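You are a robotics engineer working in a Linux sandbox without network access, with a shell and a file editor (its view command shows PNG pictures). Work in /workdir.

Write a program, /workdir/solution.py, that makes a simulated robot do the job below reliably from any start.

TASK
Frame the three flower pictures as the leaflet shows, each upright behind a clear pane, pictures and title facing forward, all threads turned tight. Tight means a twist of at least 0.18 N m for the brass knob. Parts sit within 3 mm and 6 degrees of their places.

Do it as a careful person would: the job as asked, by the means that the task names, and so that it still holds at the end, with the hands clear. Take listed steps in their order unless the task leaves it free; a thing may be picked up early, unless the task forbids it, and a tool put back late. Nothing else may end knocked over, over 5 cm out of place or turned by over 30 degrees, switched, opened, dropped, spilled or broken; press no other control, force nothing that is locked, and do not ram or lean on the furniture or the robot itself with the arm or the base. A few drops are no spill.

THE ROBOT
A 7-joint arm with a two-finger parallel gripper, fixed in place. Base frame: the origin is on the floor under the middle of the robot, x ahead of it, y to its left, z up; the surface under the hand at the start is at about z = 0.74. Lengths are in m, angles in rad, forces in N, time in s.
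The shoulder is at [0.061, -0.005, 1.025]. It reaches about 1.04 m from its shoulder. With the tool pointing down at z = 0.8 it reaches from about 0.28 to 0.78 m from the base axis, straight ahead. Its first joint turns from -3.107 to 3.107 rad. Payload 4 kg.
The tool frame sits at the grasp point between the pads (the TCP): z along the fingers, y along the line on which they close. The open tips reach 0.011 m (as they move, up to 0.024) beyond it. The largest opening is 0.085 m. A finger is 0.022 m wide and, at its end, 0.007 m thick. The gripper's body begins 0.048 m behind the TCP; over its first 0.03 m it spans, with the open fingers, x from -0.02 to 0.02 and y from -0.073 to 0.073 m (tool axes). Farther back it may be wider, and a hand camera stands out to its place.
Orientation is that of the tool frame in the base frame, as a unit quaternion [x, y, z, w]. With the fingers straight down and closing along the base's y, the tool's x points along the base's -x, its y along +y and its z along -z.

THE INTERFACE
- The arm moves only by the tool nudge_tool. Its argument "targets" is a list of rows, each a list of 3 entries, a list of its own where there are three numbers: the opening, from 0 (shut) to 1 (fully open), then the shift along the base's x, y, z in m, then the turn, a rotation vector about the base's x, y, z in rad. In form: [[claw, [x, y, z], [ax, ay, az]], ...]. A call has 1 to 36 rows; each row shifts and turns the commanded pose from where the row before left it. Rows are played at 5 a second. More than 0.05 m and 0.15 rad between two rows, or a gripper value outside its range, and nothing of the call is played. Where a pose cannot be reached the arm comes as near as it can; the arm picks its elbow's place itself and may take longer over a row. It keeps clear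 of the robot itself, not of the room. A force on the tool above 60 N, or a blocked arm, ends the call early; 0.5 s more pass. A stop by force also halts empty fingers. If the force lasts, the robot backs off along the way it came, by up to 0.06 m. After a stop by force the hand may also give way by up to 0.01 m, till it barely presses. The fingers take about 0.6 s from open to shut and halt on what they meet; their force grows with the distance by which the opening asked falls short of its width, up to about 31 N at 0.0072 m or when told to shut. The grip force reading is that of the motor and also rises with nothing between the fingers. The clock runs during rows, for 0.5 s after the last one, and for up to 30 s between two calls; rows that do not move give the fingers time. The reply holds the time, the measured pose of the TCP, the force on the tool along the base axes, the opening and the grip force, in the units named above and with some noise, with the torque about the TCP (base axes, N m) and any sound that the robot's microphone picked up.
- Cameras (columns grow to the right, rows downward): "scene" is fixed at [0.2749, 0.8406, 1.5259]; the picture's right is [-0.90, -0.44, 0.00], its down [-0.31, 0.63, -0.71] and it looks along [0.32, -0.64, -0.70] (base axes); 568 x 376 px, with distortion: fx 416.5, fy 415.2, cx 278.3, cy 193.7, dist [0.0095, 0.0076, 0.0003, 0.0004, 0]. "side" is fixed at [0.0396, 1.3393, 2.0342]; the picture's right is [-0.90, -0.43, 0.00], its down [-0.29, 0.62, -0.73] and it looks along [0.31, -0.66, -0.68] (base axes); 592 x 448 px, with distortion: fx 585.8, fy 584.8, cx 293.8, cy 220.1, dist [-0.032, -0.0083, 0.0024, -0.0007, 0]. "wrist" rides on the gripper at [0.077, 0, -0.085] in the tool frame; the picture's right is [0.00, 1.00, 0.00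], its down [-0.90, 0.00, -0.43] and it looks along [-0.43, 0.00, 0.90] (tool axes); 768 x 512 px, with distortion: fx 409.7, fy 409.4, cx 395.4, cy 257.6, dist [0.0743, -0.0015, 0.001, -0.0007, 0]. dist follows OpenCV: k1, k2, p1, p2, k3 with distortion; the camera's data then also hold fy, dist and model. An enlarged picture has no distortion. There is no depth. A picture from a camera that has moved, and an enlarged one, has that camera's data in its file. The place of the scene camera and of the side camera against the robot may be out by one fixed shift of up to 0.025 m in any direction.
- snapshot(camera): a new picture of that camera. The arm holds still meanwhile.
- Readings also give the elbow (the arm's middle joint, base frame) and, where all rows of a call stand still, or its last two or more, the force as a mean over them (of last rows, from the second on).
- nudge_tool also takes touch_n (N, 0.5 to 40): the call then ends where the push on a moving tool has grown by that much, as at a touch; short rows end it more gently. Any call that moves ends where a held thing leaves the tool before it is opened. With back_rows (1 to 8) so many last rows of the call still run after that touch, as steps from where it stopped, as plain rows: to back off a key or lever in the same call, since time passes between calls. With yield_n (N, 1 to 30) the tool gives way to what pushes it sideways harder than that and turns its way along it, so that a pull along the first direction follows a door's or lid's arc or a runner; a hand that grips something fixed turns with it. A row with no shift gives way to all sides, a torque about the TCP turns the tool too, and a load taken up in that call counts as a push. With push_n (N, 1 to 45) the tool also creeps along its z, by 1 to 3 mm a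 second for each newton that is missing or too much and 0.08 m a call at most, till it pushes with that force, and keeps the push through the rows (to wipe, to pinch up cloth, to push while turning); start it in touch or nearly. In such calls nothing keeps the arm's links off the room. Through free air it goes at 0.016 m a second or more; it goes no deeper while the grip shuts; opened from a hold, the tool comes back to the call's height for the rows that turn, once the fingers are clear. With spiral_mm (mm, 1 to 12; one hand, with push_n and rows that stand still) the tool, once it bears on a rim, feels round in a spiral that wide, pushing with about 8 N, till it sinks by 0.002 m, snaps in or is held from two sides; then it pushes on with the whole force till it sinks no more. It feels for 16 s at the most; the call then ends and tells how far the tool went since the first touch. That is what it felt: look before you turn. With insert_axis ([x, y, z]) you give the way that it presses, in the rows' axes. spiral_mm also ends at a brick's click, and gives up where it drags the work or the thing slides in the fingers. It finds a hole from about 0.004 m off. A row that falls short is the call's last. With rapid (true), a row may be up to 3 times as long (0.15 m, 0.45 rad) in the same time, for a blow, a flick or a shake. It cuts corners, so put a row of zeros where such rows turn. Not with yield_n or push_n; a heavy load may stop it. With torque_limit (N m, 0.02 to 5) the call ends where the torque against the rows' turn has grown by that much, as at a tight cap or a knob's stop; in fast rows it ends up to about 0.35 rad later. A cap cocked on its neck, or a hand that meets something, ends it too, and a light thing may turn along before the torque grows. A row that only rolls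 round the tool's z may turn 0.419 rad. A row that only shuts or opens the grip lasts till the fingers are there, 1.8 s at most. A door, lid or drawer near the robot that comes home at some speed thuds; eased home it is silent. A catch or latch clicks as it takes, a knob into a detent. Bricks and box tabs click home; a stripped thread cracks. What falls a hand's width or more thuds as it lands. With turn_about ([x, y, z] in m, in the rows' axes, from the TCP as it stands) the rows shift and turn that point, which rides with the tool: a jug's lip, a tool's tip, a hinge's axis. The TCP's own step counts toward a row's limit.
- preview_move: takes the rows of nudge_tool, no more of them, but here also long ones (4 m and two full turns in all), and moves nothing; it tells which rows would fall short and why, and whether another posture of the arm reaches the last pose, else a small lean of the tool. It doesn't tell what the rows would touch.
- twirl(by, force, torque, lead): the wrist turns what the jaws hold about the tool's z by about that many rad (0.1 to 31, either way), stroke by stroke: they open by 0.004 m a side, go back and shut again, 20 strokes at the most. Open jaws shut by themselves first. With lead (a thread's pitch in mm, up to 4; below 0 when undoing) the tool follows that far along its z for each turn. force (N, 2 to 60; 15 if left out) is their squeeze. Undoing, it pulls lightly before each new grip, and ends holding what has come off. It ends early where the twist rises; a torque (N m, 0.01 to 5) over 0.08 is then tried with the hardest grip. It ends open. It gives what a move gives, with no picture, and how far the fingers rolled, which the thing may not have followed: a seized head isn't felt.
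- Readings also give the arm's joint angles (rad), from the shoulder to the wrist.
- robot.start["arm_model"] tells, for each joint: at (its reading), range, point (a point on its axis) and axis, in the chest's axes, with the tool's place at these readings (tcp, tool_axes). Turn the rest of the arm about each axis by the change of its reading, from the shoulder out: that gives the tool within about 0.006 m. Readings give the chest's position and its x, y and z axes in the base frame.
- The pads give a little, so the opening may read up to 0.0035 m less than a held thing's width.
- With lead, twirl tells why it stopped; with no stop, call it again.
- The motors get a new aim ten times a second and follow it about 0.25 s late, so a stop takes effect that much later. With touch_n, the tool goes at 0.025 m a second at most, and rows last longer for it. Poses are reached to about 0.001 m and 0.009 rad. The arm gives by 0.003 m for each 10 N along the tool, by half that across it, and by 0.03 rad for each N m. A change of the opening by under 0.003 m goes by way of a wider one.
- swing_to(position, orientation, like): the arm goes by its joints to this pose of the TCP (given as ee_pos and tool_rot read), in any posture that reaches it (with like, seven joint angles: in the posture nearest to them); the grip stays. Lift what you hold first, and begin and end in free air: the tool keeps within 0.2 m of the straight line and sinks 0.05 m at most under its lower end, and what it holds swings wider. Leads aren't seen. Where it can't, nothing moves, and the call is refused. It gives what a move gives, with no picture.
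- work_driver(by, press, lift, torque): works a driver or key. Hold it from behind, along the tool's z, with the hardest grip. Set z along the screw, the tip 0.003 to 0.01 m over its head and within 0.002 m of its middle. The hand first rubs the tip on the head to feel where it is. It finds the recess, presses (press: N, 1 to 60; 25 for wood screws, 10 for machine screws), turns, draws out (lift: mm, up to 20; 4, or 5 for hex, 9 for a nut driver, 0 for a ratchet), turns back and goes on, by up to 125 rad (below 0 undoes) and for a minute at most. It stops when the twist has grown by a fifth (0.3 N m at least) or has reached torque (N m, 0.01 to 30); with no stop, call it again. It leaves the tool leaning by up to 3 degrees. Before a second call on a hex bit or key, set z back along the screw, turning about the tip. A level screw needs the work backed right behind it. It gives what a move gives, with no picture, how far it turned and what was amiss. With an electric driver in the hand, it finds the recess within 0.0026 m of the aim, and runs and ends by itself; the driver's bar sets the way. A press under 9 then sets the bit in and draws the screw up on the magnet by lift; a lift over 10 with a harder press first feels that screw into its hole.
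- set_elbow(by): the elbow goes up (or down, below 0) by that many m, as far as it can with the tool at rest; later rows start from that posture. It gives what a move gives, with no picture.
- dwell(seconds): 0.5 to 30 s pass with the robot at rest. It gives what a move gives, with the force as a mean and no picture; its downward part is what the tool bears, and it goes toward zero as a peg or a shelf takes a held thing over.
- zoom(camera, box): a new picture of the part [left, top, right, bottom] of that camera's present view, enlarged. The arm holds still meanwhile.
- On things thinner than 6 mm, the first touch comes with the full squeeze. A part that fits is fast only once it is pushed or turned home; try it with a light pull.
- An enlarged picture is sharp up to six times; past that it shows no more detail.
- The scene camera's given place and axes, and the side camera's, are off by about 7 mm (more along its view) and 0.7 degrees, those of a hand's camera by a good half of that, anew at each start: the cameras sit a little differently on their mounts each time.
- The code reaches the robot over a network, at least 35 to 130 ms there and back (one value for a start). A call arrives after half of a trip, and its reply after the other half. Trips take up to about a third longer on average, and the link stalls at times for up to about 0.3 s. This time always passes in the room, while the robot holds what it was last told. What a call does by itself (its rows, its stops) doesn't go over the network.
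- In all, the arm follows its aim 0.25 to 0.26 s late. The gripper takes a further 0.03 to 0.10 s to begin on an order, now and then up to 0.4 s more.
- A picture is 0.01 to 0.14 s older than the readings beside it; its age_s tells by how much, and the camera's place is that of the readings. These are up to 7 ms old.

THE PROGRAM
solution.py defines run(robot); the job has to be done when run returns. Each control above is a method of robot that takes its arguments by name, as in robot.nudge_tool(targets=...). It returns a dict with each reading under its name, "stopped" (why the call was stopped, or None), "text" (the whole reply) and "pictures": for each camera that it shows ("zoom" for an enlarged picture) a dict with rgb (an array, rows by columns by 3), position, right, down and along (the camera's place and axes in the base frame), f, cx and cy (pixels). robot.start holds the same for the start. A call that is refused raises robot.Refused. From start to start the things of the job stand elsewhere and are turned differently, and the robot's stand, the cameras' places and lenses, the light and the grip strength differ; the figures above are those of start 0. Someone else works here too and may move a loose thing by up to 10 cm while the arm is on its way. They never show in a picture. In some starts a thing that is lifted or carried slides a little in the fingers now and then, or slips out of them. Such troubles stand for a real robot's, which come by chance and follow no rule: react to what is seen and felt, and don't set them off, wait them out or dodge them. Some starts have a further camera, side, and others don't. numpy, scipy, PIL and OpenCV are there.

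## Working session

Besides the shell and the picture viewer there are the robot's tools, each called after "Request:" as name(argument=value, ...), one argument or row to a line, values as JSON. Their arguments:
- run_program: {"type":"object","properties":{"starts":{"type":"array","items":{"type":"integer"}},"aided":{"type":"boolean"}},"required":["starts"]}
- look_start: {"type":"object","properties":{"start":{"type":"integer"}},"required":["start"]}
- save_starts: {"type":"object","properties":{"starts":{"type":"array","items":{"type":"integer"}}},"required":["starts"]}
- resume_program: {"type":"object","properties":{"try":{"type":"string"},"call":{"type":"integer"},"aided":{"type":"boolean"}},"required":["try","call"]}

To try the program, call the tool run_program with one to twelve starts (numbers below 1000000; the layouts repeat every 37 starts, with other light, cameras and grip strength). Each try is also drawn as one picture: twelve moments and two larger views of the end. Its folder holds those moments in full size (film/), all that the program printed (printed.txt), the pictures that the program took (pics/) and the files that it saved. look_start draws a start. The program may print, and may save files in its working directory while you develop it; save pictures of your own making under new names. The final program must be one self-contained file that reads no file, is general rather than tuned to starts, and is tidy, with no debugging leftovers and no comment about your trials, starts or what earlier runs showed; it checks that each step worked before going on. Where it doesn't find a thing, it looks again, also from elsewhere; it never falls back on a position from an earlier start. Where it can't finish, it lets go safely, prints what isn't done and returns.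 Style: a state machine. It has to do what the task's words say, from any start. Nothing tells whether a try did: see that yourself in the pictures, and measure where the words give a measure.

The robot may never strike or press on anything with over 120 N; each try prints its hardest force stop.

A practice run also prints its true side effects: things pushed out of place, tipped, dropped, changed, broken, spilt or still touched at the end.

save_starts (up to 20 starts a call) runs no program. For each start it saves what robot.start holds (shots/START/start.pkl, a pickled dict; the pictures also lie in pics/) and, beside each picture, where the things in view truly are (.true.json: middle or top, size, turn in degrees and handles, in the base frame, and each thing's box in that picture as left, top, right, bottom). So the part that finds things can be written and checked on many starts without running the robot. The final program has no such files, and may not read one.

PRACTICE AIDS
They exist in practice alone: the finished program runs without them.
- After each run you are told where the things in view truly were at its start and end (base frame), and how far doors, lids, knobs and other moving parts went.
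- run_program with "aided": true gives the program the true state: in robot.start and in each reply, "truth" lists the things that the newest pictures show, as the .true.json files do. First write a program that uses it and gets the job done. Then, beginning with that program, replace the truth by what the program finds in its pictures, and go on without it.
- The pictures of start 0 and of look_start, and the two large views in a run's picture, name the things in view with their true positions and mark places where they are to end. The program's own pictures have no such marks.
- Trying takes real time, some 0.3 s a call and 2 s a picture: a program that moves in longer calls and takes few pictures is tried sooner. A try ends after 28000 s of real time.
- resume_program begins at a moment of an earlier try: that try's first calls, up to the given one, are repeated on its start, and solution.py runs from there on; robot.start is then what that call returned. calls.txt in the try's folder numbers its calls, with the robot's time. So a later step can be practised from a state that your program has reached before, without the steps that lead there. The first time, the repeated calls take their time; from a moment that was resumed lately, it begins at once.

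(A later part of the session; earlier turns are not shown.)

```bash
cd /workdir && cat src/c_vision.py src/e_room.py
```

```text
# ---------------------------------------------------------------------------------- pictures

class View:
    """A picture with its camera. Views of one camera share the array with its mounting error."""

    def __init__(self, picture, mount, opening=None):
        self.rgb = np.asarray(picture["rgb"])
        self.log = cv2.GaussianBlur(np.log(self.rgb.astype(np.float32) + 12), (0, 0), 0.7)
        self.given = pose(picture["position"], np.column_stack([picture[k] for k in ("right", "down", "along")]))
        self.focal = np.array([picture["f"], picture.get("fy", picture["f"])])
        self.centre = np.array([picture["cx"], picture["cy"]])
        self.dist = picture.get("dist", np.zeros(5))
        self.size = np.array(self.rgb.shape[1::-1])
        self.mount = mount
        self.opening = opening      # of the fingers in a picture of the wrist camera

    @property
    def tool(self):
        return self.given @ inverse(CAMERA)

    @property
    def hand(self):
        return NO_BOXES if self.opening is None else hand(self.opening, 0.002).grown(0.0003).at(self.tool)

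    @property
    def pose(self):
        return self.given @ twist(self.mount)

    @property
    def eye(self):
        return self.pose[:3, 3]

    def pixels(self, local):
        """Where points given in the camera's frame show."""
        x, y = np.clip(local[:, :2] / np.maximum(local[:, 2:], 1e-3), -2, 2).T
        k1, k2, p1, p2, k3 = self.dist
        r = x * x + y * y
        scale = 1 + r * (k1 + r * (k2 + r * k3))
        return self.centre + self.focal * np.column_stack([x * scale + 2 * p1 * x * y + p2 * (r + 2 * x * x),
                                                           y * scale + 2 * p2 * x * y + p1 * (r + 2 * y * y)])

    def project(self, points):
        return self.pixels(apply(inverse(self.pose), points))

    def inside(self, pixels, border=4):
        return np.all((pixels > border) & (pixels < self.size - 1 - border), axis=1)

    def moved_to(self, tool):
        """The wrist camera's view from another pose of the tool, for telling what it would show."""
        view = copy.copy(self)
        view.given = tool @ CAMERA
        return view

    def sees(self, points, boxes=NO_BOXES):
        seen = self.inside(self.project(points)) & ((points - self.eye) @ self.pose[:3, 2] > 0.02)
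        seen[seen] = ~boxes.hide(self.eye, points[seen])
        return seen

    def cover(self, boxes):
        """The mask of the pixels that the boxes cover."""
        mask = np.zeros(self.rgb.shape[:2], np.uint8)
        local = apply(inverse(self.pose), boxes.corners())
        pixels = self.pixels(local[local[..., 2].min(1) > 0.005].reshape(-1, 3))
        for corners in np.round(pixels).astype(np.int32).reshape(-1, 8, 2):
            cv2.fillConvexPoly(mask, cv2.convexHull(corners), 1)
        return mask

    def sample(self, image, pixels):
        grid = pixels.astype(np.float32)
        return cv2.remap(image, grid[..., 0], grid[..., 1], cv2.INTER_LINEAR, borderMode=cv2.BORDER_REPLICATE)

    def edges_near(self, pixels, normals, reach):
        """For each pixel, how far along its normal the best edge lies, and how strong it is."""
        steps = np.arange(-np.ceil(reach) - 1, np.ceil(reach) + 1.1, 0.5)
        across = pixels[:, None] + steps[:, None] * normals[:, None]
        along = (normals[:, ::-1] * (1, -1))[:, None]
        profile = sum(self.sample(self.log, across + k * along) for k in range(-2, 3)) / 5
        slope = profile[:, 2:] - profile[:, :-2]
        grey = slope.mean(2, keepdims=True)
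        strength = np.linalg.norm(grey + 2 * (slope - grey), axis=2)
        before, here, after = strength[:, :-2], strength[:, 1:-1], strength[:, 2:]
        merit = ((here > before) & (here >= after)) * here * np.exp(-(steps[2:-2] / reach) ** 2)
        best = (np.arange(len(pixels)), merit.argmax(1))
        before, here, after = before[best], here[best], after[best]
        offset = steps[2:-2][best[1]] + 0.25 * (before - after) / np.minimum(before - 2 * here + after, -1e-6)
        return offset, here * (merit[best] > 0)


def visible_outline(view, outline, where, boxes):
    """The outline's points that the view shows, with their normals in the picture and their size of a pixel."""
    points, tangents = apply(where, outline[:, :3]), outline[:, 3:6] @ where[:3, :3].T
    side = np.cross(tangents, unit(points - view.eye))
    points = points + outline[:, 6:] * unit(side)
    seen = view.sees(points, boxes) & (np.linalg.norm(side, axis=1) > 0.12)
    points, tangents = points[seen], tangents[seen]
    pixels = view.project(points)
    normals = unit(view.project(points + 1e-4 * tangents) - pixels)[:, ::-1] * (1, -1)
    return points, pixels, normals, (points - view.eye) @ view.pose[:3, 2] / view.focal[0]


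def fit_outline(shape, start, views, spread, reaches, others=NO_BOXES, frame=None, mount_spread=0.0):
    """Moves a shape till its outline lies on the edges in the views.

    spread: how far it may be from start, as three shifts and three turns in frame (its own if
    left out). reaches: how far edges are looked for, in m, round by round. With mount_spread the
    mounting error of the views' camera is fitted too. Gives the pose and the share of the visible
    outline that lies on an edge, for that one of the shape's axes along which it is least.
    """
    frame = start if frame is None else frame
    mount = views[0].mount
    scale = np.r_[spread, np.broadcast_to(mount_spread, 6)]
    state, first_mount, share = np.zeros(12), mount.copy(), 0.0

    def placed():
        return frame @ twist(state[:6] * scale[:6]) @ inverse(frame) @ start

    for reach in reaches:
        where = placed()
        boxes = others + shape.solid.grown(-0.0004).at(where)
        rows, misses, limits, found, holds = [], [], [], [], []
        sights = [(view, shape.outline, where, boxes + view.hand, 1) for view in views]
        if np.any(mount_spread):
            sights += [(view, finger_outline(view.opening), view.tool, NO_BOXES, 0)
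                       for view in views if view.opening and view.opening > 0.02]
        for view, outline, at, blockers, moving in sights:
            points, pixels, normals, size = visible_outline(view, outline, at, blockers)
            if len(points) < 4:
                continue
            offset, strength = view.edges_near(pixels, normals, max(2.0, reach / np.median(size)))
            slope = np.column_stack([np.sum((view.project(points + 1e-5 * axis) - pixels) * normals, 1)
                                     for axis in (X, Y, Z)]) * size[:, None] / 1e-5
            row = []
            for origin, sign in ((frame, moving), (view.pose, -1)):
                row += [sign * slope @ origin[:3, :3], sign * np.cross(points - origin[:3, 3], slope) @ origin[:3, :3]]
            rows.append(np.hstack(row) * scale)
            misses.append(offset * size)
            limits.append(np.maximum(size, 0.0005))
            found.append(strength > 0.035)
            holds.append(moving * (slope @ where[:3, :3]) ** 2)
        if not rows:
            return where, 0.0
        rows, misses, limits, found, holds = map(np.concatenate, (rows, misses, limits, found, holds))
        step = np.zeros(12)
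        for softness in np.geomspace(reach, reach / 4, 6):
            left = misses - rows @ step
            weight = found / (1 + (left / np.maximum(softness, 0.4 * limits)) ** 2) ** 2 / (2 * limits) ** 2
            step = np.linalg.solve(rows.T @ (rows * weight[:, None]) + np.eye(12), rows.T @ (weight * misses) - state)
        state += step
        mount[:] = first_mount + state[6:] * scale[6:]
        on_edge = found & (np.abs(misses - rows @ step) < 1.2 * limits)
        share = float(np.min((on_edge @ holds + 4 * on_edge.mean()) / (holds.sum(0) + 4)))
    return placed(), share


def best_share(shape, where, views, others):
    """The share of the outline that lies on edges, in the best of the views that show most of the shape."""
    points = apply(where, shape.outline[:, :3])
    return max((fit_outline(shape, where, [view], [0.0005] * 3 + [0] * 3, [0.001], others)[1]
                for view in views if view.sees(points, view.hand).mean() > 0.8), default=0.0)


TINTS = np.array([[1 / 3, 1, 1], [1 / 3, 0, -2], [1 / 3, -1, 1]], np.float32)   # log RGB to light, warmth, purple


def plane(frame, height, middle, reach, cell):
    """A grid of points on a level plane: rows run along the frame's x and columns along its y."""
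    xs, ys = (m + cell * np.arange(-round(r / cell), round(r / cell) + 1) for m, r in zip(middle, reach))
    return apply(frame, np.stack(np.broadcast_arrays(xs[:, None], ys, height), -1))


def tints_at(view, points, blockers=NO_BOXES):
    """The tints that a view shows at a grid of points, and where it shows them."""
    pixels = view.project(points.reshape(-1, 3))
    seen = view.inside(pixels).reshape(points.shape[:-1])
    pixels = pixels.reshape(*points.shape[:-1], 2)
    seen &= view.sample(view.cover(view.hand.grown(0.002) + blockers), pixels) == 0
    return view.sample(view.log, pixels) @ TINTS, seen & ((points - view.eye) @ view.pose[:3, 2] > 0)


# ---------------------------------------------------------------------------------- finding the board and the leaflet

BOARD_LEVEL = 0.752     # about; the survey measures it
BOARD_MIDDLE = np.array([(BOARD_SPAN[0] + BOARD_SPAN[1]) / 2, 0])


def find_board(views, shoulder):
    """The board's rough pose and how well it matches: a warm board on a cool table, with a dark foot on it."""
    cell = 0.008
    x, y, _ = plane(pose(), 0, BOARD_MIDDLE, (0.195, 0.435), cell).transpose(2, 0, 1)
    pattern = np.zeros((*x.shape, 3), np.float32)
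    for (x0, x1, y0, y1), tint in ((BOARD_SPAN, (0.3, 0.66, -0.13)), (FOOT_SPAN, (-0.3, 0.5, 0.2))):
        pattern[(x > x0) & (x < x1) & (y > y0) & (y < y1)] = tint
    points = plane(pose(), BOARD_LEVEL, shoulder[:2] + (0.4, 0), (1.05, 1.05), cell)
    total, count = 0, 0
    for view in views:
        tints, seen = tints_at(view, points)
        total, count = total + tints * seen[..., None], count + seen[..., None]
    image = total / np.maximum(count, 1)
    image = (image - np.median(image[count[..., 0] > 0], axis=0)) * (count > 0)
    weights = np.array([0.4, 1, 2], np.float32)
    image, size = np.clip(image * weights, -0.7, 0.7).astype(np.float32), np.array(image.shape[1::-1])
    best = (0.0, pose())
    for degrees in range(0, 360, 2):
        back = cv2.getRotationMatrix2D(((size - 1) / 2).tolist(), degrees, 1)
        turned = cv2.warpAffine(image, back, size.tolist(), flags=cv2.INTER_LINEAR | cv2.WARP_INVERSE_MAP)
        _, match, _, corner = cv2.minMaxLoc(cv2.matchTemplate(turned, pattern * weights, cv2.TM_CCOEFF_NORMED))
        column, row = back @ (*(corner + (np.array(x.shape[::-1]) - 1) / 2), 1)
        board = shifted(turn(Z, degrees), points[0, 0] + (row * cell, column * cell, 0)) @ pose((*-BOARD_MIDDLE, 0))
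        if match > best[0] and apply(inverse(board), shoulder)[0] < BOARD_SPAN[0]:
            best = (match, board)
    return best


def find_leaflet(views, board):
    """The leaflet's pose in the board's frame and by how much its white margin stands out."""
    x0, x1, y0, y1 = LEAFLET_SPAN
    rims = [np.vstack([np.linspace((a, c, 0), (b, d, 0), 10) for a, b, c, d in (
        (x0 + 0.02, x1 - 0.02, y0 - out, y0 - out), (x0 + 0.02, x1 - 0.02, y1 + out, y1 + out),
        (x0 - out, x0 - out, y0 + 0.02, y1 - 0.02), (x1 + out, x1 + out, y0 + 0.02, y1 - 0.02))])
        for out in (-0.006, 0.007)]
    shifts = plane(pose(), 0, (BOARD_SPAN[1] + 0.11, 0), (0.12, 0.25), 0.006).reshape(-1, 1, 3)
    best = (-np.inf, pose())
    for degrees in range(-30, 31, 2):
        lean, total, count = turn(Z, degrees) @ LEAFLET_LEAN, 0, 0
        for view in views:
            (inner, seen), (outer, too) = (tints_at(view, apply(board, apply(lean, rim) + shifts)) for rim in rims)
            total, count = total + np.clip(inner - outer, -0.3, 0.3)[..., 0] * (seen & too), count + (seen & too)
        contrast = (total / np.maximum(count, 1)).mean(1)
        if contrast.max() > best[0]:
            best = (contrast.max(), shifted(lean, shifts[contrast.argmax(), 0]))
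    return best


# ---------------------------------------------------------------------------------- the table top

SEEN = 0.55             # the share of its outline that must lie on edges for a thing to count as seen
CLEARLY_SEEN = 0.75
REGION = dict(middle=(-0.05, 0), reach=(0.28, 0.50))    # where on the table parts are looked for


@dataclass(eq=False)
class Part:
    kind: Kind
    pose: np.ndarray
    place: Place = None     # set once the part sits in it

    @property
    def solid(self):
        return self.kind.solid.at(self.pose)


def extent(kind, where):
    """Half of the part's length along each axis of the frame in which its pose is given."""
    if kind is KNOB and where[2, 2] < 0.7:
        return np.array([0.015, 0.0125, 0.012])
    return np.abs(where[:3, :3]) @ kind.size / 2


def rests(kind, lie, spot):
    """How a part may rest about a spot of the board's frame: flat on board or table, or aslant over the board's edge."""
    half = extent(kind, lie)
    corners = Boxes.of_size(2 * half).at(spot).corners()[0, :, :2]
    beyond = np.c_[BOARD_SPAN[::2] - corners, corners - BOARD_SPAN[1::2]]
    edge = beyond.max(0).argmax()
    flat, overhang, poses = shifted(spot, half[2] * Z) @ lie, beyond[:, edge].max(), []
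    if beyond.mean(0).max() < 0.006:
        poses.append(flat)
    if beyond.min(0).max() > -0.012:
        poses.append(shifted(flat, TABLE_LEVEL * Z))
    if overhang > 0.016 and beyond[:, edge].min() < 0 and kind is not KNOB:
        outward = (-X, -Y, X, Y)[edge]
        hinge = pose(spot[:3, 3] - beyond[:, edge].mean() * outward)
        poses.append(hinge @ turn(np.cross(Z, outward), np.degrees(np.arcsin(-TABLE_LEVEL / overhang))) @ inverse(hinge) @ flat)
    return poses


def likeness(stuff, tints):
    """From -1 to 1: how much these tints, taken against the board's, look like the stuff."""
    _, warmth, purple = np.moveaxis(tints, -1, 0)
    amount = (purple + 0.27 * warmth) / 0.15 if stuff == "walnut" else np.minimum(warmth / 0.5, -purple / 0.25)
    return 2 * np.clip(amount, 0, 1) - 1


class Room:
    """What is known of the things on the table."""

    def __init__(self, board, leaflet):
        self.board = self.foot = board
        self.leaflet = leaflet      # in the board's frame
        self.tint = None            # the board's
        self.parts = []
        self.unknown = []           # poses of sheets in stands that have not been told apart yet
        self.doubtful = []          # parts that were not seen well enough
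        self.tried = []             # places to which a part has been brought

    def obstacles(self, without=None):
        things = sum((p.solid for p in self.parts if p is not without), STANDS.at(self.board) + FOOT_BODY.at(self.foot))
        return GROUND.at(self.board) + things.grown(0.001) + LEAFLET.solid.grown(0.01).at(self.board @ self.leaflet)
< truncated lines 299-303 >
...0.001).at(self.board) + (FOOT.solid.at(self.foot) if foot else NO_BOXES))

    def masks(self):
        """What hides the ground or could be taken for a part."""
        things = STANDS.at(self.board) + FOOT_BODY.at(self.foot) + LEAFLET.solid.at(self.board @ self.leaflet)
        things = sum((FERN.solid.at(where) for where in self.unknown), things)
        return sum((p.solid for p in self.parts if p.kind is not PANE), things).grown(0.0015)

    def missing(self):
        return Counter(place.kind for place in PLACES) - Counter(part.kind for part in self.parts)

    def target(self, place):
        return self.foot @ place.pose

    def unfilled(self):
        return [place for place in PLACES if all(part.place is not place for part in self.parts)]

    def loose(self, *kinds):
        return [part for part in self.parts if part.kind in kinds and part.place is None]

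    def before(self, place):
        """The room as it will be when the first place of this kind has its turn."""
        room, turn_of = copy.copy(self), [p.kind for p in PLACES].index(place.kind)
        room.parts = [Part(p.kind, self.target(p), p) for p in PLACES[:turn_of]] + self.loose(*(p.kind for p in PLACES[turn_of:]))
        return room

    def level(self, where):
        """The board's axes at a pose's position."""
        return pose(where[:3, 3], self.board[:3, :3])

    # Measuring the board and the foot.

    def measure(self, views):
        """Fits the board, the foot and the wrist camera's mounting; gives the share seen."""
        where, _ = fit_outline(PLAIN_FIXTURE, self.board, views, [0.01] * 3 + [0.0005, 0.0005, 0.03],
                               [0.014, 0.01, 0.008, 0.006, 0.004, 0.003, 0.002, 0.0015],
                               mount_spread=[0.004] * 3 + [0.005] * 3)
        self.board, share = fit_outline(FIXTURE, where, views, [0.003] * 3 + [0.0005, 0.0005, 0.005],
                                        [0.0015, 0.001, 0.001], mount_spread=[0.002] * 3 + [0.003] * 3)
        self.foot, leaflet = self.board, self.board @ self.leaflet
        leaflet, seen = fit_outline(LEAFLET, leaflet, views, [0.01, 0.01, 0.001, 0.005, 0.02, 0.03],
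                                    [0.014, 0.01, 0.006, 0.004, 0.003, 0.002], self.blockers(), self.level(leaflet))
        note("leaflet", seen, off(self.board @ self.leaflet, leaflet, self.level(leaflet)))
        if seen > CLEARLY_SEEN:
            self.leaflet = inverse(self.board) @ leaflet
        samples = [tints_at(view, plane(self.board, 0, BOARD_MIDDLE, (0.16, 0.4), 0.01), self.masks()) for view in views]
        self.tint = np.median(np.vstack([tints[seen] for tints, seen in samples]), axis=0)
        return share

    def fit_foot(self, views, reaches):
        return fit_outline(FOOT, self.foot, views, [0.005, 0.005, 0, 0, 0, 0.03], reaches, self.blockers(foot=False))

    def move_foot(self, where):
        for part in self.parts:
            if part.place:
                part.pose = where @ inverse(self.foot) @ part.pose
        self.foot = where

    # Finding parts.

    def take_stock(self, views, least_share):
        """Adds the missing parts that the views show."""
        self.doubtful = []
        self.find_standing(views)
        self.find_placed(views, least_share)
        for kind in (RAIL, POST, KNOB):
            if kind in self.missing():
                self.find_lying(kind, views, least_share)

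    def fit_upright(self, kind, start, views, without=None):
        """Fits a part that stands about so, and may sit too high."""
        return fit_outline(kind, start, views, [0.002, 0.002, 0.004, 0.01, 0.01, 0.03], [0.003, 0.002, 0.001, 0.001],
                           self.blockers(without))

    def find_placed(self, views, least_share):
        """A part that was lost on the way to its place may sit in it, or be stuck part of the way in."""
        for place in self.tried:
            if place.kind in self.missing() and place in self.unfilled():
                kind, target = place.kind, self.target(place)
                fits = [self.fit_upright(kind, shifted(target, rise * Z), views) for rise in np.arange(0, place.entry + 0.003, 0.005)]
                where, share = max(fits, key=lambda fit: fit[1] - distance(fit[0], target))
                note("placed?", kind.name, round(share, 2), off(target, where))
                if len(views) > 1 and share > least_share and np.linalg.norm((where - target)[:2, 3]) < 0.004:
                    self.parts.append(Part(kind, target, place) if place.seats(target, where) else Part(kind, where))

    def free_stands(self, kind, without=None):
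        poses = [self.board @ pose((x, y, kind.size[2] / 2)) for x, y in kind.stands]
        return [where for where in poses if all(distance(where, p.pose) > 0.015 for p in self.parts if p is not without)]

    def standing(self, kind, views):
        """For each stand that is not known to be taken: the pose of such a sheet in it, and whether one shows there."""
        blockers = self.blockers()
        poses = [fit_outline(kind, start, views, [0.001, 0.002, 0.0003, 0.002, 0.01, 0.01], [0.002, 0.0015, 0.001], blockers)[0]
                 for start in self.free_stands(kind)]
        fits = sorted(((best_share(kind, where, views, blockers), where) for where in poses), key=lambda fit: -fit[0])
        note("standing", kind.name, [round(share, 2) for share, _ in fits])
        return [(where, share > 0.45) for share, where in fits]

    def find_standing(self, views):
        """Pictures are told by their fronts; once they are all known, the other sheets of their size are panes."""
        if PLATE in self.missing():
            self.parts += [Part(PLATE, where) for where, shows in self.standing(PLATE, views) if shows]
        sheets = self.standing(PANE, views) if self.missing().keys() & {PANE, *FRONTS} else []
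        matches = [(match, kind, where, half_turn) for where, _ in sheets for half_turn in HALF_TURNS
                   for kind, match in self.fronts_at(where @ half_turn, views).items()]
        note("fronts", [(round(float(m[0]), 2), m[1].name[:4]) for m in sorted(matches, key=lambda match: -match[0])[:7]])
        for match, kind, where, half_turn in sorted(matches, key=lambda found: -found[0]):
            if match > 0.8 and kind in self.missing():
                self.parts.append(Part(kind, where @ half_turn))
                sheets = [sheet for sheet in sheets if sheet[0] is not where]
        self.unknown = [where for where, shows in sheets if shows]
        if not self.missing().keys() & FRONTS.keys():
            self.parts += [Part(PANE, where) for where in self.unknown[:self.missing()[PANE]]]
            self.unknown = []

    def fronts_at(self, where, views, without=None):
        """For each picture, up to 1: how well its front matches what the views show on the front of a sheet."""
        z, y = np.meshgrid(np.linspace(0.042, -0.042, 36), np.linspace(0.038, -0.038, 30), indexing="ij")
        points, matches = apply(where, np.stack([0 * y - 0.0015, y, z], -1)), dict.fromkeys(FRONTS, 0.0)
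        for view in views:
            seen = view.sees(points.reshape(-1, 3), view.hand + self.blockers(without)).reshape(6, 6, 5, 6).all((1, 3))
            if seen.mean() > 0.6 and -where[:3, 0] @ unit(view.eye - where[:3, 3]) > 0.2:
                patches = tints_at(view, points)[0].reshape(6, 6, 5, 6, 3).mean((1, 3))[seen][:, 1:]
                patches -= patches.mean(0)
                for kind, front in FRONTS.items():
                    match = patches.ravel() @ unit((front[seen] - front[seen].mean(0)).ravel())
                    matches[kind] = max(matches[kind], match / np.hypot(np.linalg.norm(patches), 0.3))
        return matches

    def likely_spots(self, kind, lie, views):
        """Where in the board's frame, and turned how, the views show a patch of the part's stuff and size."""
        cell, half, masks = 0.003, extent(kind, lie), self.masks()
        points, total, count = plane(pose(), half[2], cell=cell, **REGION), 0, 0
        for view in views:
            tints, seen = tints_at(view, apply(self.board, points), masks)
            total, count = total + likeness(kind.stuff, tints - self.tint) * seen, count + seen
        image = (total / np.maximum(count, 1)).astype(np.float32)
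        offsets = plane(pose(), 0, (0, 0), [np.hypot(*half[:2]) + 0.016] * 2, cell)
        turns = [turn(Z, degrees) for degrees in np.linspace(0, 180, round(8 + 500 * half[:2].max()), endpoint=False)]
        scores = []
        for yaw in turns:
            beyond = (np.abs(apply(inverse(yaw), offsets)[..., :2]) - half[:2]).max(-1)
            inner, ring = beyond < 0, (beyond > 0.004) & (beyond < 0.014)
            scores.append(cv2.filter2D(image, -1, np.float32(inner / inner.sum() - 0.5 * ring / ring.sum()),
                                       borderType=cv2.BORDER_CONSTANT))
        score, yaws = np.max(scores, axis=0), np.argmax(scores, axis=0)
        peaks = np.argwhere((score == cv2.dilate(score, np.ones((11, 11)))) & (score > 0.4))
        return [(score[i, j], shifted(turns[yaws[i, j]], points[i, j] * (1, 1, 0))) for i, j in peaks]

    def looks_like(self, kind, where, views):
        """From -1 to 1: how much the views show the part's stuff along its middle."""
        axis = np.eye(3)[kind.size.argmax()] * kind.size.max()
        middle = circle(0.008 * Z, 0.007, 15)[:, :3] if kind is KNOB else np.linspace(-0.4 * axis, 0.4 * axis, 15)
        points, masks, values = apply(where, middle), self.masks(), []
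        for view in views:
            tints = view.sample(view.log, view.project(points)[None])[0] @ TINTS
            values += list(likeness(kind.stuff, tints - self.tint)[view.sees(points, masks + view.hand)])
        return sum(values) / (len(values) + 3)

    def find_lying(self, kind, views, least_share):
        spots = [(score, lie, spot) for lie in kind.lies for score, spot in self.likely_spots(kind, lie, views)]
        fits = []
        for score, lie, spot in sorted(spots, key=lambda found: -found[0])[:20]:
            spins = range(0, 360, 45) if kind is KNOB and lie[2, 2] < 0.7 else [0]
            for start in (self.board @ rest for degrees in spins for rest in rests(kind, lie, spot @ turn(Z, degrees))):
                if any(share > CLEARLY_SEEN and not kind.solid.at(where).clear_of(kind.solid.at(start), 0)
                       for where, share in fits) or self.looks_like(kind, start, views) < 0.1:
                    continue
                fits.append(self.fit_lying(kind, start, views, [0.008, 0.006, 0.004, 0.003, 0.002, 0.001]))
                note("  cand", kind.name, round(float(score), 2), apply(inverse(self.board), start[:3, 3]), start[2, :3], round(fits[-1][1], 2), off(start, fits[-1][0], self.level(start)), self.looks_like(kind, start, views), self.looks_like(kind, fits[-1][0], views)) if LOUD else 0
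        for where, share in sorted(fits, key=lambda fit: -fit[1]):
            if share > 0.4 and kind in self.missing() and kind.solid.at(where).gap(self.obstacles()[2:]) > -0.012 \
                    and self.looks_like(kind, where, views) > 0.3:
                where, share = self.fit_lying(kind, where, views, [0.002, 0.001, 0.001])
                share = (share + best_share(kind, where, views, self.blockers())) / 2
                note("found" if share > least_share else "weak", kind.name, round(share, 2), apply(inverse(self.board), where[:3, 3]))
                (self.parts if share > least_share else self.doubtful).append(Part(kind, where))

    def fit_lying(self, kind, start, views, reaches):
        """Fits a part that rests about so. One that lies flat stays flat."""
        aslant = 0.3 < np.abs(start[:3, :3].T @ self.board[:3, 2]).max() < 0.9999 and kind is not KNOB
        spread = [0.006, 0.006] + ([0.003, 0.1, 0.1] if aslant else [0, 0, 0]) + [0.004 / extent(kind, start).max()]
        return fit_outline(kind, start, views, spread, reaches, self.blockers(), self.level(start))

    def loose_near(self, part):
        """The part and the loose ones that lie round it."""
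        return [part] + [p for p in self.parts if p is not part and not p.place and not p.kind.stands
                         and np.linalg.norm((p.pose - part.pose)[:2, 3]) < 0.1]

    def hiding_places(self, focus):
        """Patches worth looking at for the missing parts: their middles, normals and weights."""
        missing, patches = self.missing(), []
        if missing.keys() - {PANE, PLATE, *FRONTS} or focus is not None:
            for point in plane(self.board, 0.015, cell=0.03, **REGION).reshape(-1, 3):
                outside = np.abs(apply(inverse(self.board), point)[:2] - BOARD_MIDDLE) - (0.2, 0.41)
                near = 0 if focus is None else 8 * np.exp(-np.sum((point - focus)[:2] ** 2) / 0.12 ** 2)
                patches.append((point, Z, (1 if outside.max() < 0 else 0.2) + near))
        patches += [(corner, Z, 40) for part in self.doubtful if part.kind in missing
                    for corner in part.kind.solid.at(shifted(part.pose, 0.002 * Z)).corners().reshape(-1, 3)[:8]]
        patches += [(corner, Z, 30) for place in self.unfilled() if place.kind in missing and place in self.tried
                    for corner in place.kind.solid.at(shifted(self.target(place), 0.002 * Z)).corners()[0, 1::2]]
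        stands = self.unknown if missing.keys() & FRONTS.keys() and self.unknown else []
        stands = stands or [where for kind in missing if kind.stands for where in self.free_stands(kind)]
        for where, side, y, z in itertools.product(stands, (-1, 1), (-0.03, 0.03), (-0.03, 0.04)):
            patches.append((apply(where, np.array([side * 0.003, y, z])), side * where[:3, 0], 12 if side < 0 else 1))
        return [np.array(column) for column in zip(*patches)]

    # Places for putting a part down.

    def spots(self, part):
        """Free stands or free places on the board, each with a cost."""
        kind, obstacles, found = part.kind, self.obstacles(part)[2:], []
        if kind.stands:
            return [(where @ half_turn, 0.0) for where in self.free_stands(kind, part) for half_turn in HALF_TURNS[:2]]
        low, high = np.array(BOARD_SPAN[::2]) + 0.008, np.array(BOARD_SPAN[1::2]) - 0.008
        random = np.random.default_rng(0)
        for _ in range(2500):
            rest = turn(Z, 15 * random.integers(24)) @ kind.alike[random.integers(len(kind.alike))]
            half = extent(kind, rest)
            xy = random.uniform(low, high)
            if (xy - half[:2] > low).all() and (xy + half[:2] < high).all():
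                spot = self.board @ shifted(rest, (*xy, half[2]))
                gap = kind.solid.at(spot).gap(obstacles)
                if gap > 0.012:
                    found.append((spot, 15 * (0.03 - gap)))
            if len(found) == 120:
                break
        return found
```

```bash
cd /workdir && cat src/f_plan.py
```

```text
# ---------------------------------------------------------------------------------- planning

STANDOFF = 0.07         # from here the hand looks at a part before it goes in
LIFT = 0.03
NARROW_PLAY = 0.006     # for the fingers, where a part lies close to something
REGRASP_COST = 1.5
EARLY_COST = 1.0
TROUBLE_COST = 1.2      # of a pose of the tool like one at which a step has failed


@dataclass(eq=False)
class Transfer:
    """One pick and put: with the part seen as turned by alike, the hand takes it by grasp and brings it to target."""
    part: Part
    alike: np.ndarray
    grasp: Grasp
    target: np.ndarray
    place: Place            # None where the part is only put down
    fall: float
    cost: float

    @property
    def pick(self):
        return self.part.pose @ self.alike @ self.grasp.tool

    @property
    def entry(self):
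        return self.place.entry if self.place else self.part.kind.slot_depth


def backed(tool, by):
    return tool @ pose(-by * Z)


class Planner:
    """Chooses among the grasps for one part."""

    def __init__(self, arm, room, part, troubles=(), grasps=None):
        self.arm, self.room, self.part, self.kind, self.troubles = arm, room, part, part.kind, troubles
        self.obstacles = room.obstacles(part)
        self.grasps = grasps or self.kind.grasps
        self.tools = np.array([g.tool for g in self.grasps])
        self.costs = np.array([g.cost for g in self.grasps])
        self.checked = {}

    def strain(self, where, rise, among=slice(None)):
        tools = where @ self.tools[among]
        strain = np.max([self.arm.strain(t) for t in (tools, backed(tools, STANDOFF), pose(rise * Z) @ tools)], axis=0)
        return strain + sum(TROUBLE_COST * ((np.abs(tools - trouble) * (1, 1, 1, 8)).max((1, 2)) < 0.2)
                            for trouble in self.troubles)

    def has_room(self, where, index):
        """Whether the hand can come and go for this grasp."""
        key = (where.tobytes(), index)
        if key not in self.checked:
            grasp = self.grasps[index]
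            tool, spare = where @ grasp.tool, 0.4 * (grasp.play - NARROW_PLAY)
            poses = [backed(tool, by) for by in (0, 0.02, 0.045, STANDOFF)] + [shifted(tool, LIFT * Z)]
            self.checked[key] = (hand(grasp.width, spare).at(tool).clear_of(self.obstacles, 0.0012)
                                 and hand(grasp.opening, spare).at(poses).clear_of(self.obstacles, 0.0012)
                                 and hand(grasp.opening, 0.001).at(grasp.tool).clear_of(self.kind.solid, 0.0012))
        return self.checked[key]

    def endings(self, place):
        """The grasps that can set the part into its place, the best first: their indices, costs and the part's falls."""
        target = self.room.target(place)
        costs = self.costs + [self.kind.tilt_cost(g) for g in self.grasps] + self.strain(target, place.entry + 0.035)
        falls = np.full(len(costs), np.inf)
        for index in np.flatnonzero(np.isfinite(costs)):
            falls[index] = next((fall for fall in np.arange(0, self.kind.fall + 0.001, 0.004)
                                 if self.has_room(shifted(target, (fall - 0.002) * Z), index)), np.inf)
        costs += 8 * falls
        indices = np.argsort(costs)[:np.isfinite(costs).sum()]
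        return indices, costs[indices], falls[indices]

    def best(self, where, indices, costs):
        """The cheapest of these grasps with which the part can be taken from where: (cost, alike, rank)."""
        totals = np.array([costs + self.strain(where @ alike, LIFT, indices) for alike in self.kind.alike])
        for flat in np.argsort(totals, axis=None)[:np.isfinite(totals).sum()]:
            which, rank = np.unravel_index(flat, totals.shape)
            if self.has_room(where @ self.kind.alike[which], indices[rank]):
                return totals[which, rank], self.kind.alike[which], rank
        return np.inf, None, None

    def transfer(self, place):
        """The next pick and put towards the place: straight there, or by way of a spot for a new grip."""
        indices, costs, falls = self.endings(place)
        cost, alike, rank = self.best(self.part.pose, indices, costs)
        straight = None if alike is None else Transfer(self.part, alike, self.grasps[indices[rank]],
                                                       self.room.target(place), place, falls[rank], cost)
        if cost < costs.min(initial=np.inf) + REGRASP_COST:
            return straight
        return self.detour(place, self, cost) or straight

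    def detour(self, place, later, limit=np.inf):
        """The pick and put to a spot from which the later planner can bring the part to its place, if under the limit."""
        indices, costs, _ = later.endings(place)
        strains = self.strain(self.part.pose, LIFT)
        firsts = np.array([i for i in np.flatnonzero(np.isfinite(strains)) if self.has_room(self.part.pose, i)], int)
        if len(firsts) == 0 or len(indices) == 0:
            return None
        options, chosen = [], None
        for spot, extra in self.room.spots(self.part):
            first = self.costs[firsts] + strains[firsts] + self.strain(spot, LIFT, firsts) + REGRASP_COST + extra
            second = min(np.min(costs + later.strain(spot @ alike, LIFT, indices)) for alike in self.kind.alike)
            options.append((first.min() + second, first, spot))
        for bound, first, spot in sorted(options, key=lambda option: option[0])[:60]:
            if bound >= limit - 0.1:
                break
            rank = next((r for r in np.argsort(first)[:np.isfinite(first).sum()] if self.has_room(spot, firsts[r])), None)
            total = np.inf if rank is None else first[rank] + later.best(spot, indices, costs)[0]
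            if total < limit:
                limit, chosen = total, Transfer(self.part, pose(), self.grasps[firsts[rank]], spot, None, 0.0, total)
        return chosen

    def parking(self):
        """The best spot for putting the part down with the first grasp, or None."""
        options = [(extra + self.strain(spot, LIFT)[0] + 2 * distance(spot, self.arm.pose), spot)
                   for spot, extra in self.room.spots(self.part)]
        return next((spot for cost, spot in sorted(options, key=lambda option: option[0])
                     if np.isfinite(cost) and self.has_room(spot, 0)), None)


def awkward_grasps(part):
    """For a part that the usual grasps cannot get at: narrow ones, and ones that only serve to take it elsewhere."""
    kind = part.kind
    grasps = [replace(grasp, play=NARROW_PLAY, cost=grasp.cost + 1) for grasp in kind.grasps]
    along, up = np.eye(3)[kind.size.argmax()], np.eye(3)[np.abs(part.pose[2, :3]).argmax()]
    if kind not in (RAIL, POST) or along @ up:
        return grasps
    up = up * np.sign(part.pose[2, :3] @ up)
    across = np.cross(along, up)
    length, width, height = (abs(kind.size @ axis) for axis in (along, across, up))
    for cant, side, tilt in itertools.product((0, -9, 9, -17, 17), (1, -1), range(-60, 61, 10)):
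        rotation = (turn(along, cant) @ turn(across, tilt))[:3, :3] @ np.column_stack([side * along, side * across, -up])
        down, slant = apply(turn(along, cant), -up), abs(np.sin(np.radians(cant)))
        level = (width * slant + height * up @ down) / 2 - 0.011 * abs(np.sin(np.radians(tilt)))
        for shift, depth, play in itertools.product(np.linspace(-0.3, 0.3, 7), (0.0035, 0.006, 0.009), (NARROW_PLAY, 0.011)):
            if depth > 0.004 or abs(tilt) <= 10:
                tips = shift * length * along + (level + depth) * down
                cost = 1 + 0.01 / depth + 0.01 / play + 5 * slant + 20 * length * abs(shift) + abs(tilt) / 100
                grasps.append(Grasp(pose(tips - tip_reach(width) * rotation[:, 2], rotation),
                                    width + 0.6 * height * slant, np.inf, cost, play))
    return grasps


def next_transfer(arm, room, place, troubles):
    """The best pick and put towards filling the place, or None."""
    for awkward in (False, True):
        options = [Planner(arm, room, part, troubles, awkward and awkward_grasps(part)).transfer(place)
                   for part in room.loose(place.kind)]
        if any(options):
            return min(filter(None, options), key=lambda option: option.cost)
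    return None


def early_transfer(arm, room, troubles):
    """A pick and put for a part that the hand could hardly get at once the frame stands before it, or None."""
    for part in room.loose(RAIL, KNOB):
        place = next(place for place in PLACES if place.kind is part.kind)
        later = Planner(arm, room.before(place), part)
        plan = later.transfer(place)
        transfer = Planner(arm, room, part, troubles).detour(place, later, plan.cost - EARLY_COST if plan else np.inf)
        if transfer is None and plan is None:
            transfer = Planner(arm, room, part, troubles, awkward_grasps(part)).detour(place, later)
        if transfer:
            return transfer
    return None


# ---------------------------------------------------------------------------------- places to look from

def camera_over(frame, point, away, bearing, tilt):
    """The tool pose from which the wrist camera looks at a point; bearing and tilt are taken in the frame."""
    rotation = (frame @ turn(Z, bearing) @ turn(Y, -tilt))[:3, :3] @ FORWARD
    camera = pose(rotation=rotation) @ CAMERA
    return pose(point - away * camera[:3, 2] - camera[:3, 3], rotation)


def stance(arm, obstacles, frame, point, away, bearing, tilt):
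    """The easy pose that comes nearest to looking at a point of the frame in this way."""
    options = []
    for farther, aside, steeper in itertools.product((0, -0.05, 0.05), range(-60, 61, 15), range(-45, 46, 15)):
        tool = camera_over(frame, apply(frame, np.array(point)), away + farther, bearing + aside, tilt - steeper)
        options.append((abs(farther) / 0.1 + abs(aside) / 40 + abs(steeper) / 40 + arm.strain(tool), tool))
    for cost, tool in sorted(options, key=lambda option: option[0]):
        if np.isfinite(cost) and hand(arm.claw).at(tool).clear_of(obstacles, 0.02):
            return tool
    raise Setback("there is no place to look from")


def shown(view, points, normals, blockers):
    """Which of these patches a view shows from near enough and squarely enough."""
    rays = view.eye - points
    good = (np.linalg.norm(rays, axis=1) < 0.55) & (np.sum(unit(rays) * normals, 1) > 0.5)
    good &= view.inside(view.project(points), 30)
    good[good] = view.sees(points[good], blockers + view.hand.grown(0.004))
    return good


def vantage(arm, room, obstacles, views, points, normals, weights):
    """The easy pose from which the wrist camera shows most of what the views so far have missed."""
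    random, blockers = np.random.default_rng(len(views)), room.blockers()
    weights = weights * 0.25 ** sum(shown(view, points, normals, blockers) for view in views)
    ahead, options = unit((room.board[:3, 3] - arm.shoulder)[:2]), []
    for point in points[random.choice(len(points), 400, p=weights / weights.sum())]:
        bearing = np.degrees(np.arctan2(*(point - arm.shoulder)[1::-1])) + random.uniform(-70, 70)
        tool = camera_over(pose(), point, random.uniform(0.25, 0.42), bearing, random.uniform(-15, 75))
        tool = tool @ pose(-random.uniform(0, 0.1) * X)
        strain, facing = arm.strain(tool), unit((backed(tool, arm.hand_length)[:3, 3] - arm.shoulder)[:2]) @ ahead
        if strain < 1 and facing > 0.3 and hand(arm.claw).at(tool).clear_of(obstacles, 0.02):
            gain = weights[shown(arm.last_view.moved_to(tool), points, normals, blockers)].sum()
            options.append((gain * (1 - 0.4 * strain - 0.3 * distance(tool, arm.pose)), tool))
    if not options:
        raise Setback("there is no place to look from")
    return max(options, key=lambda option: option[0])[1]
```

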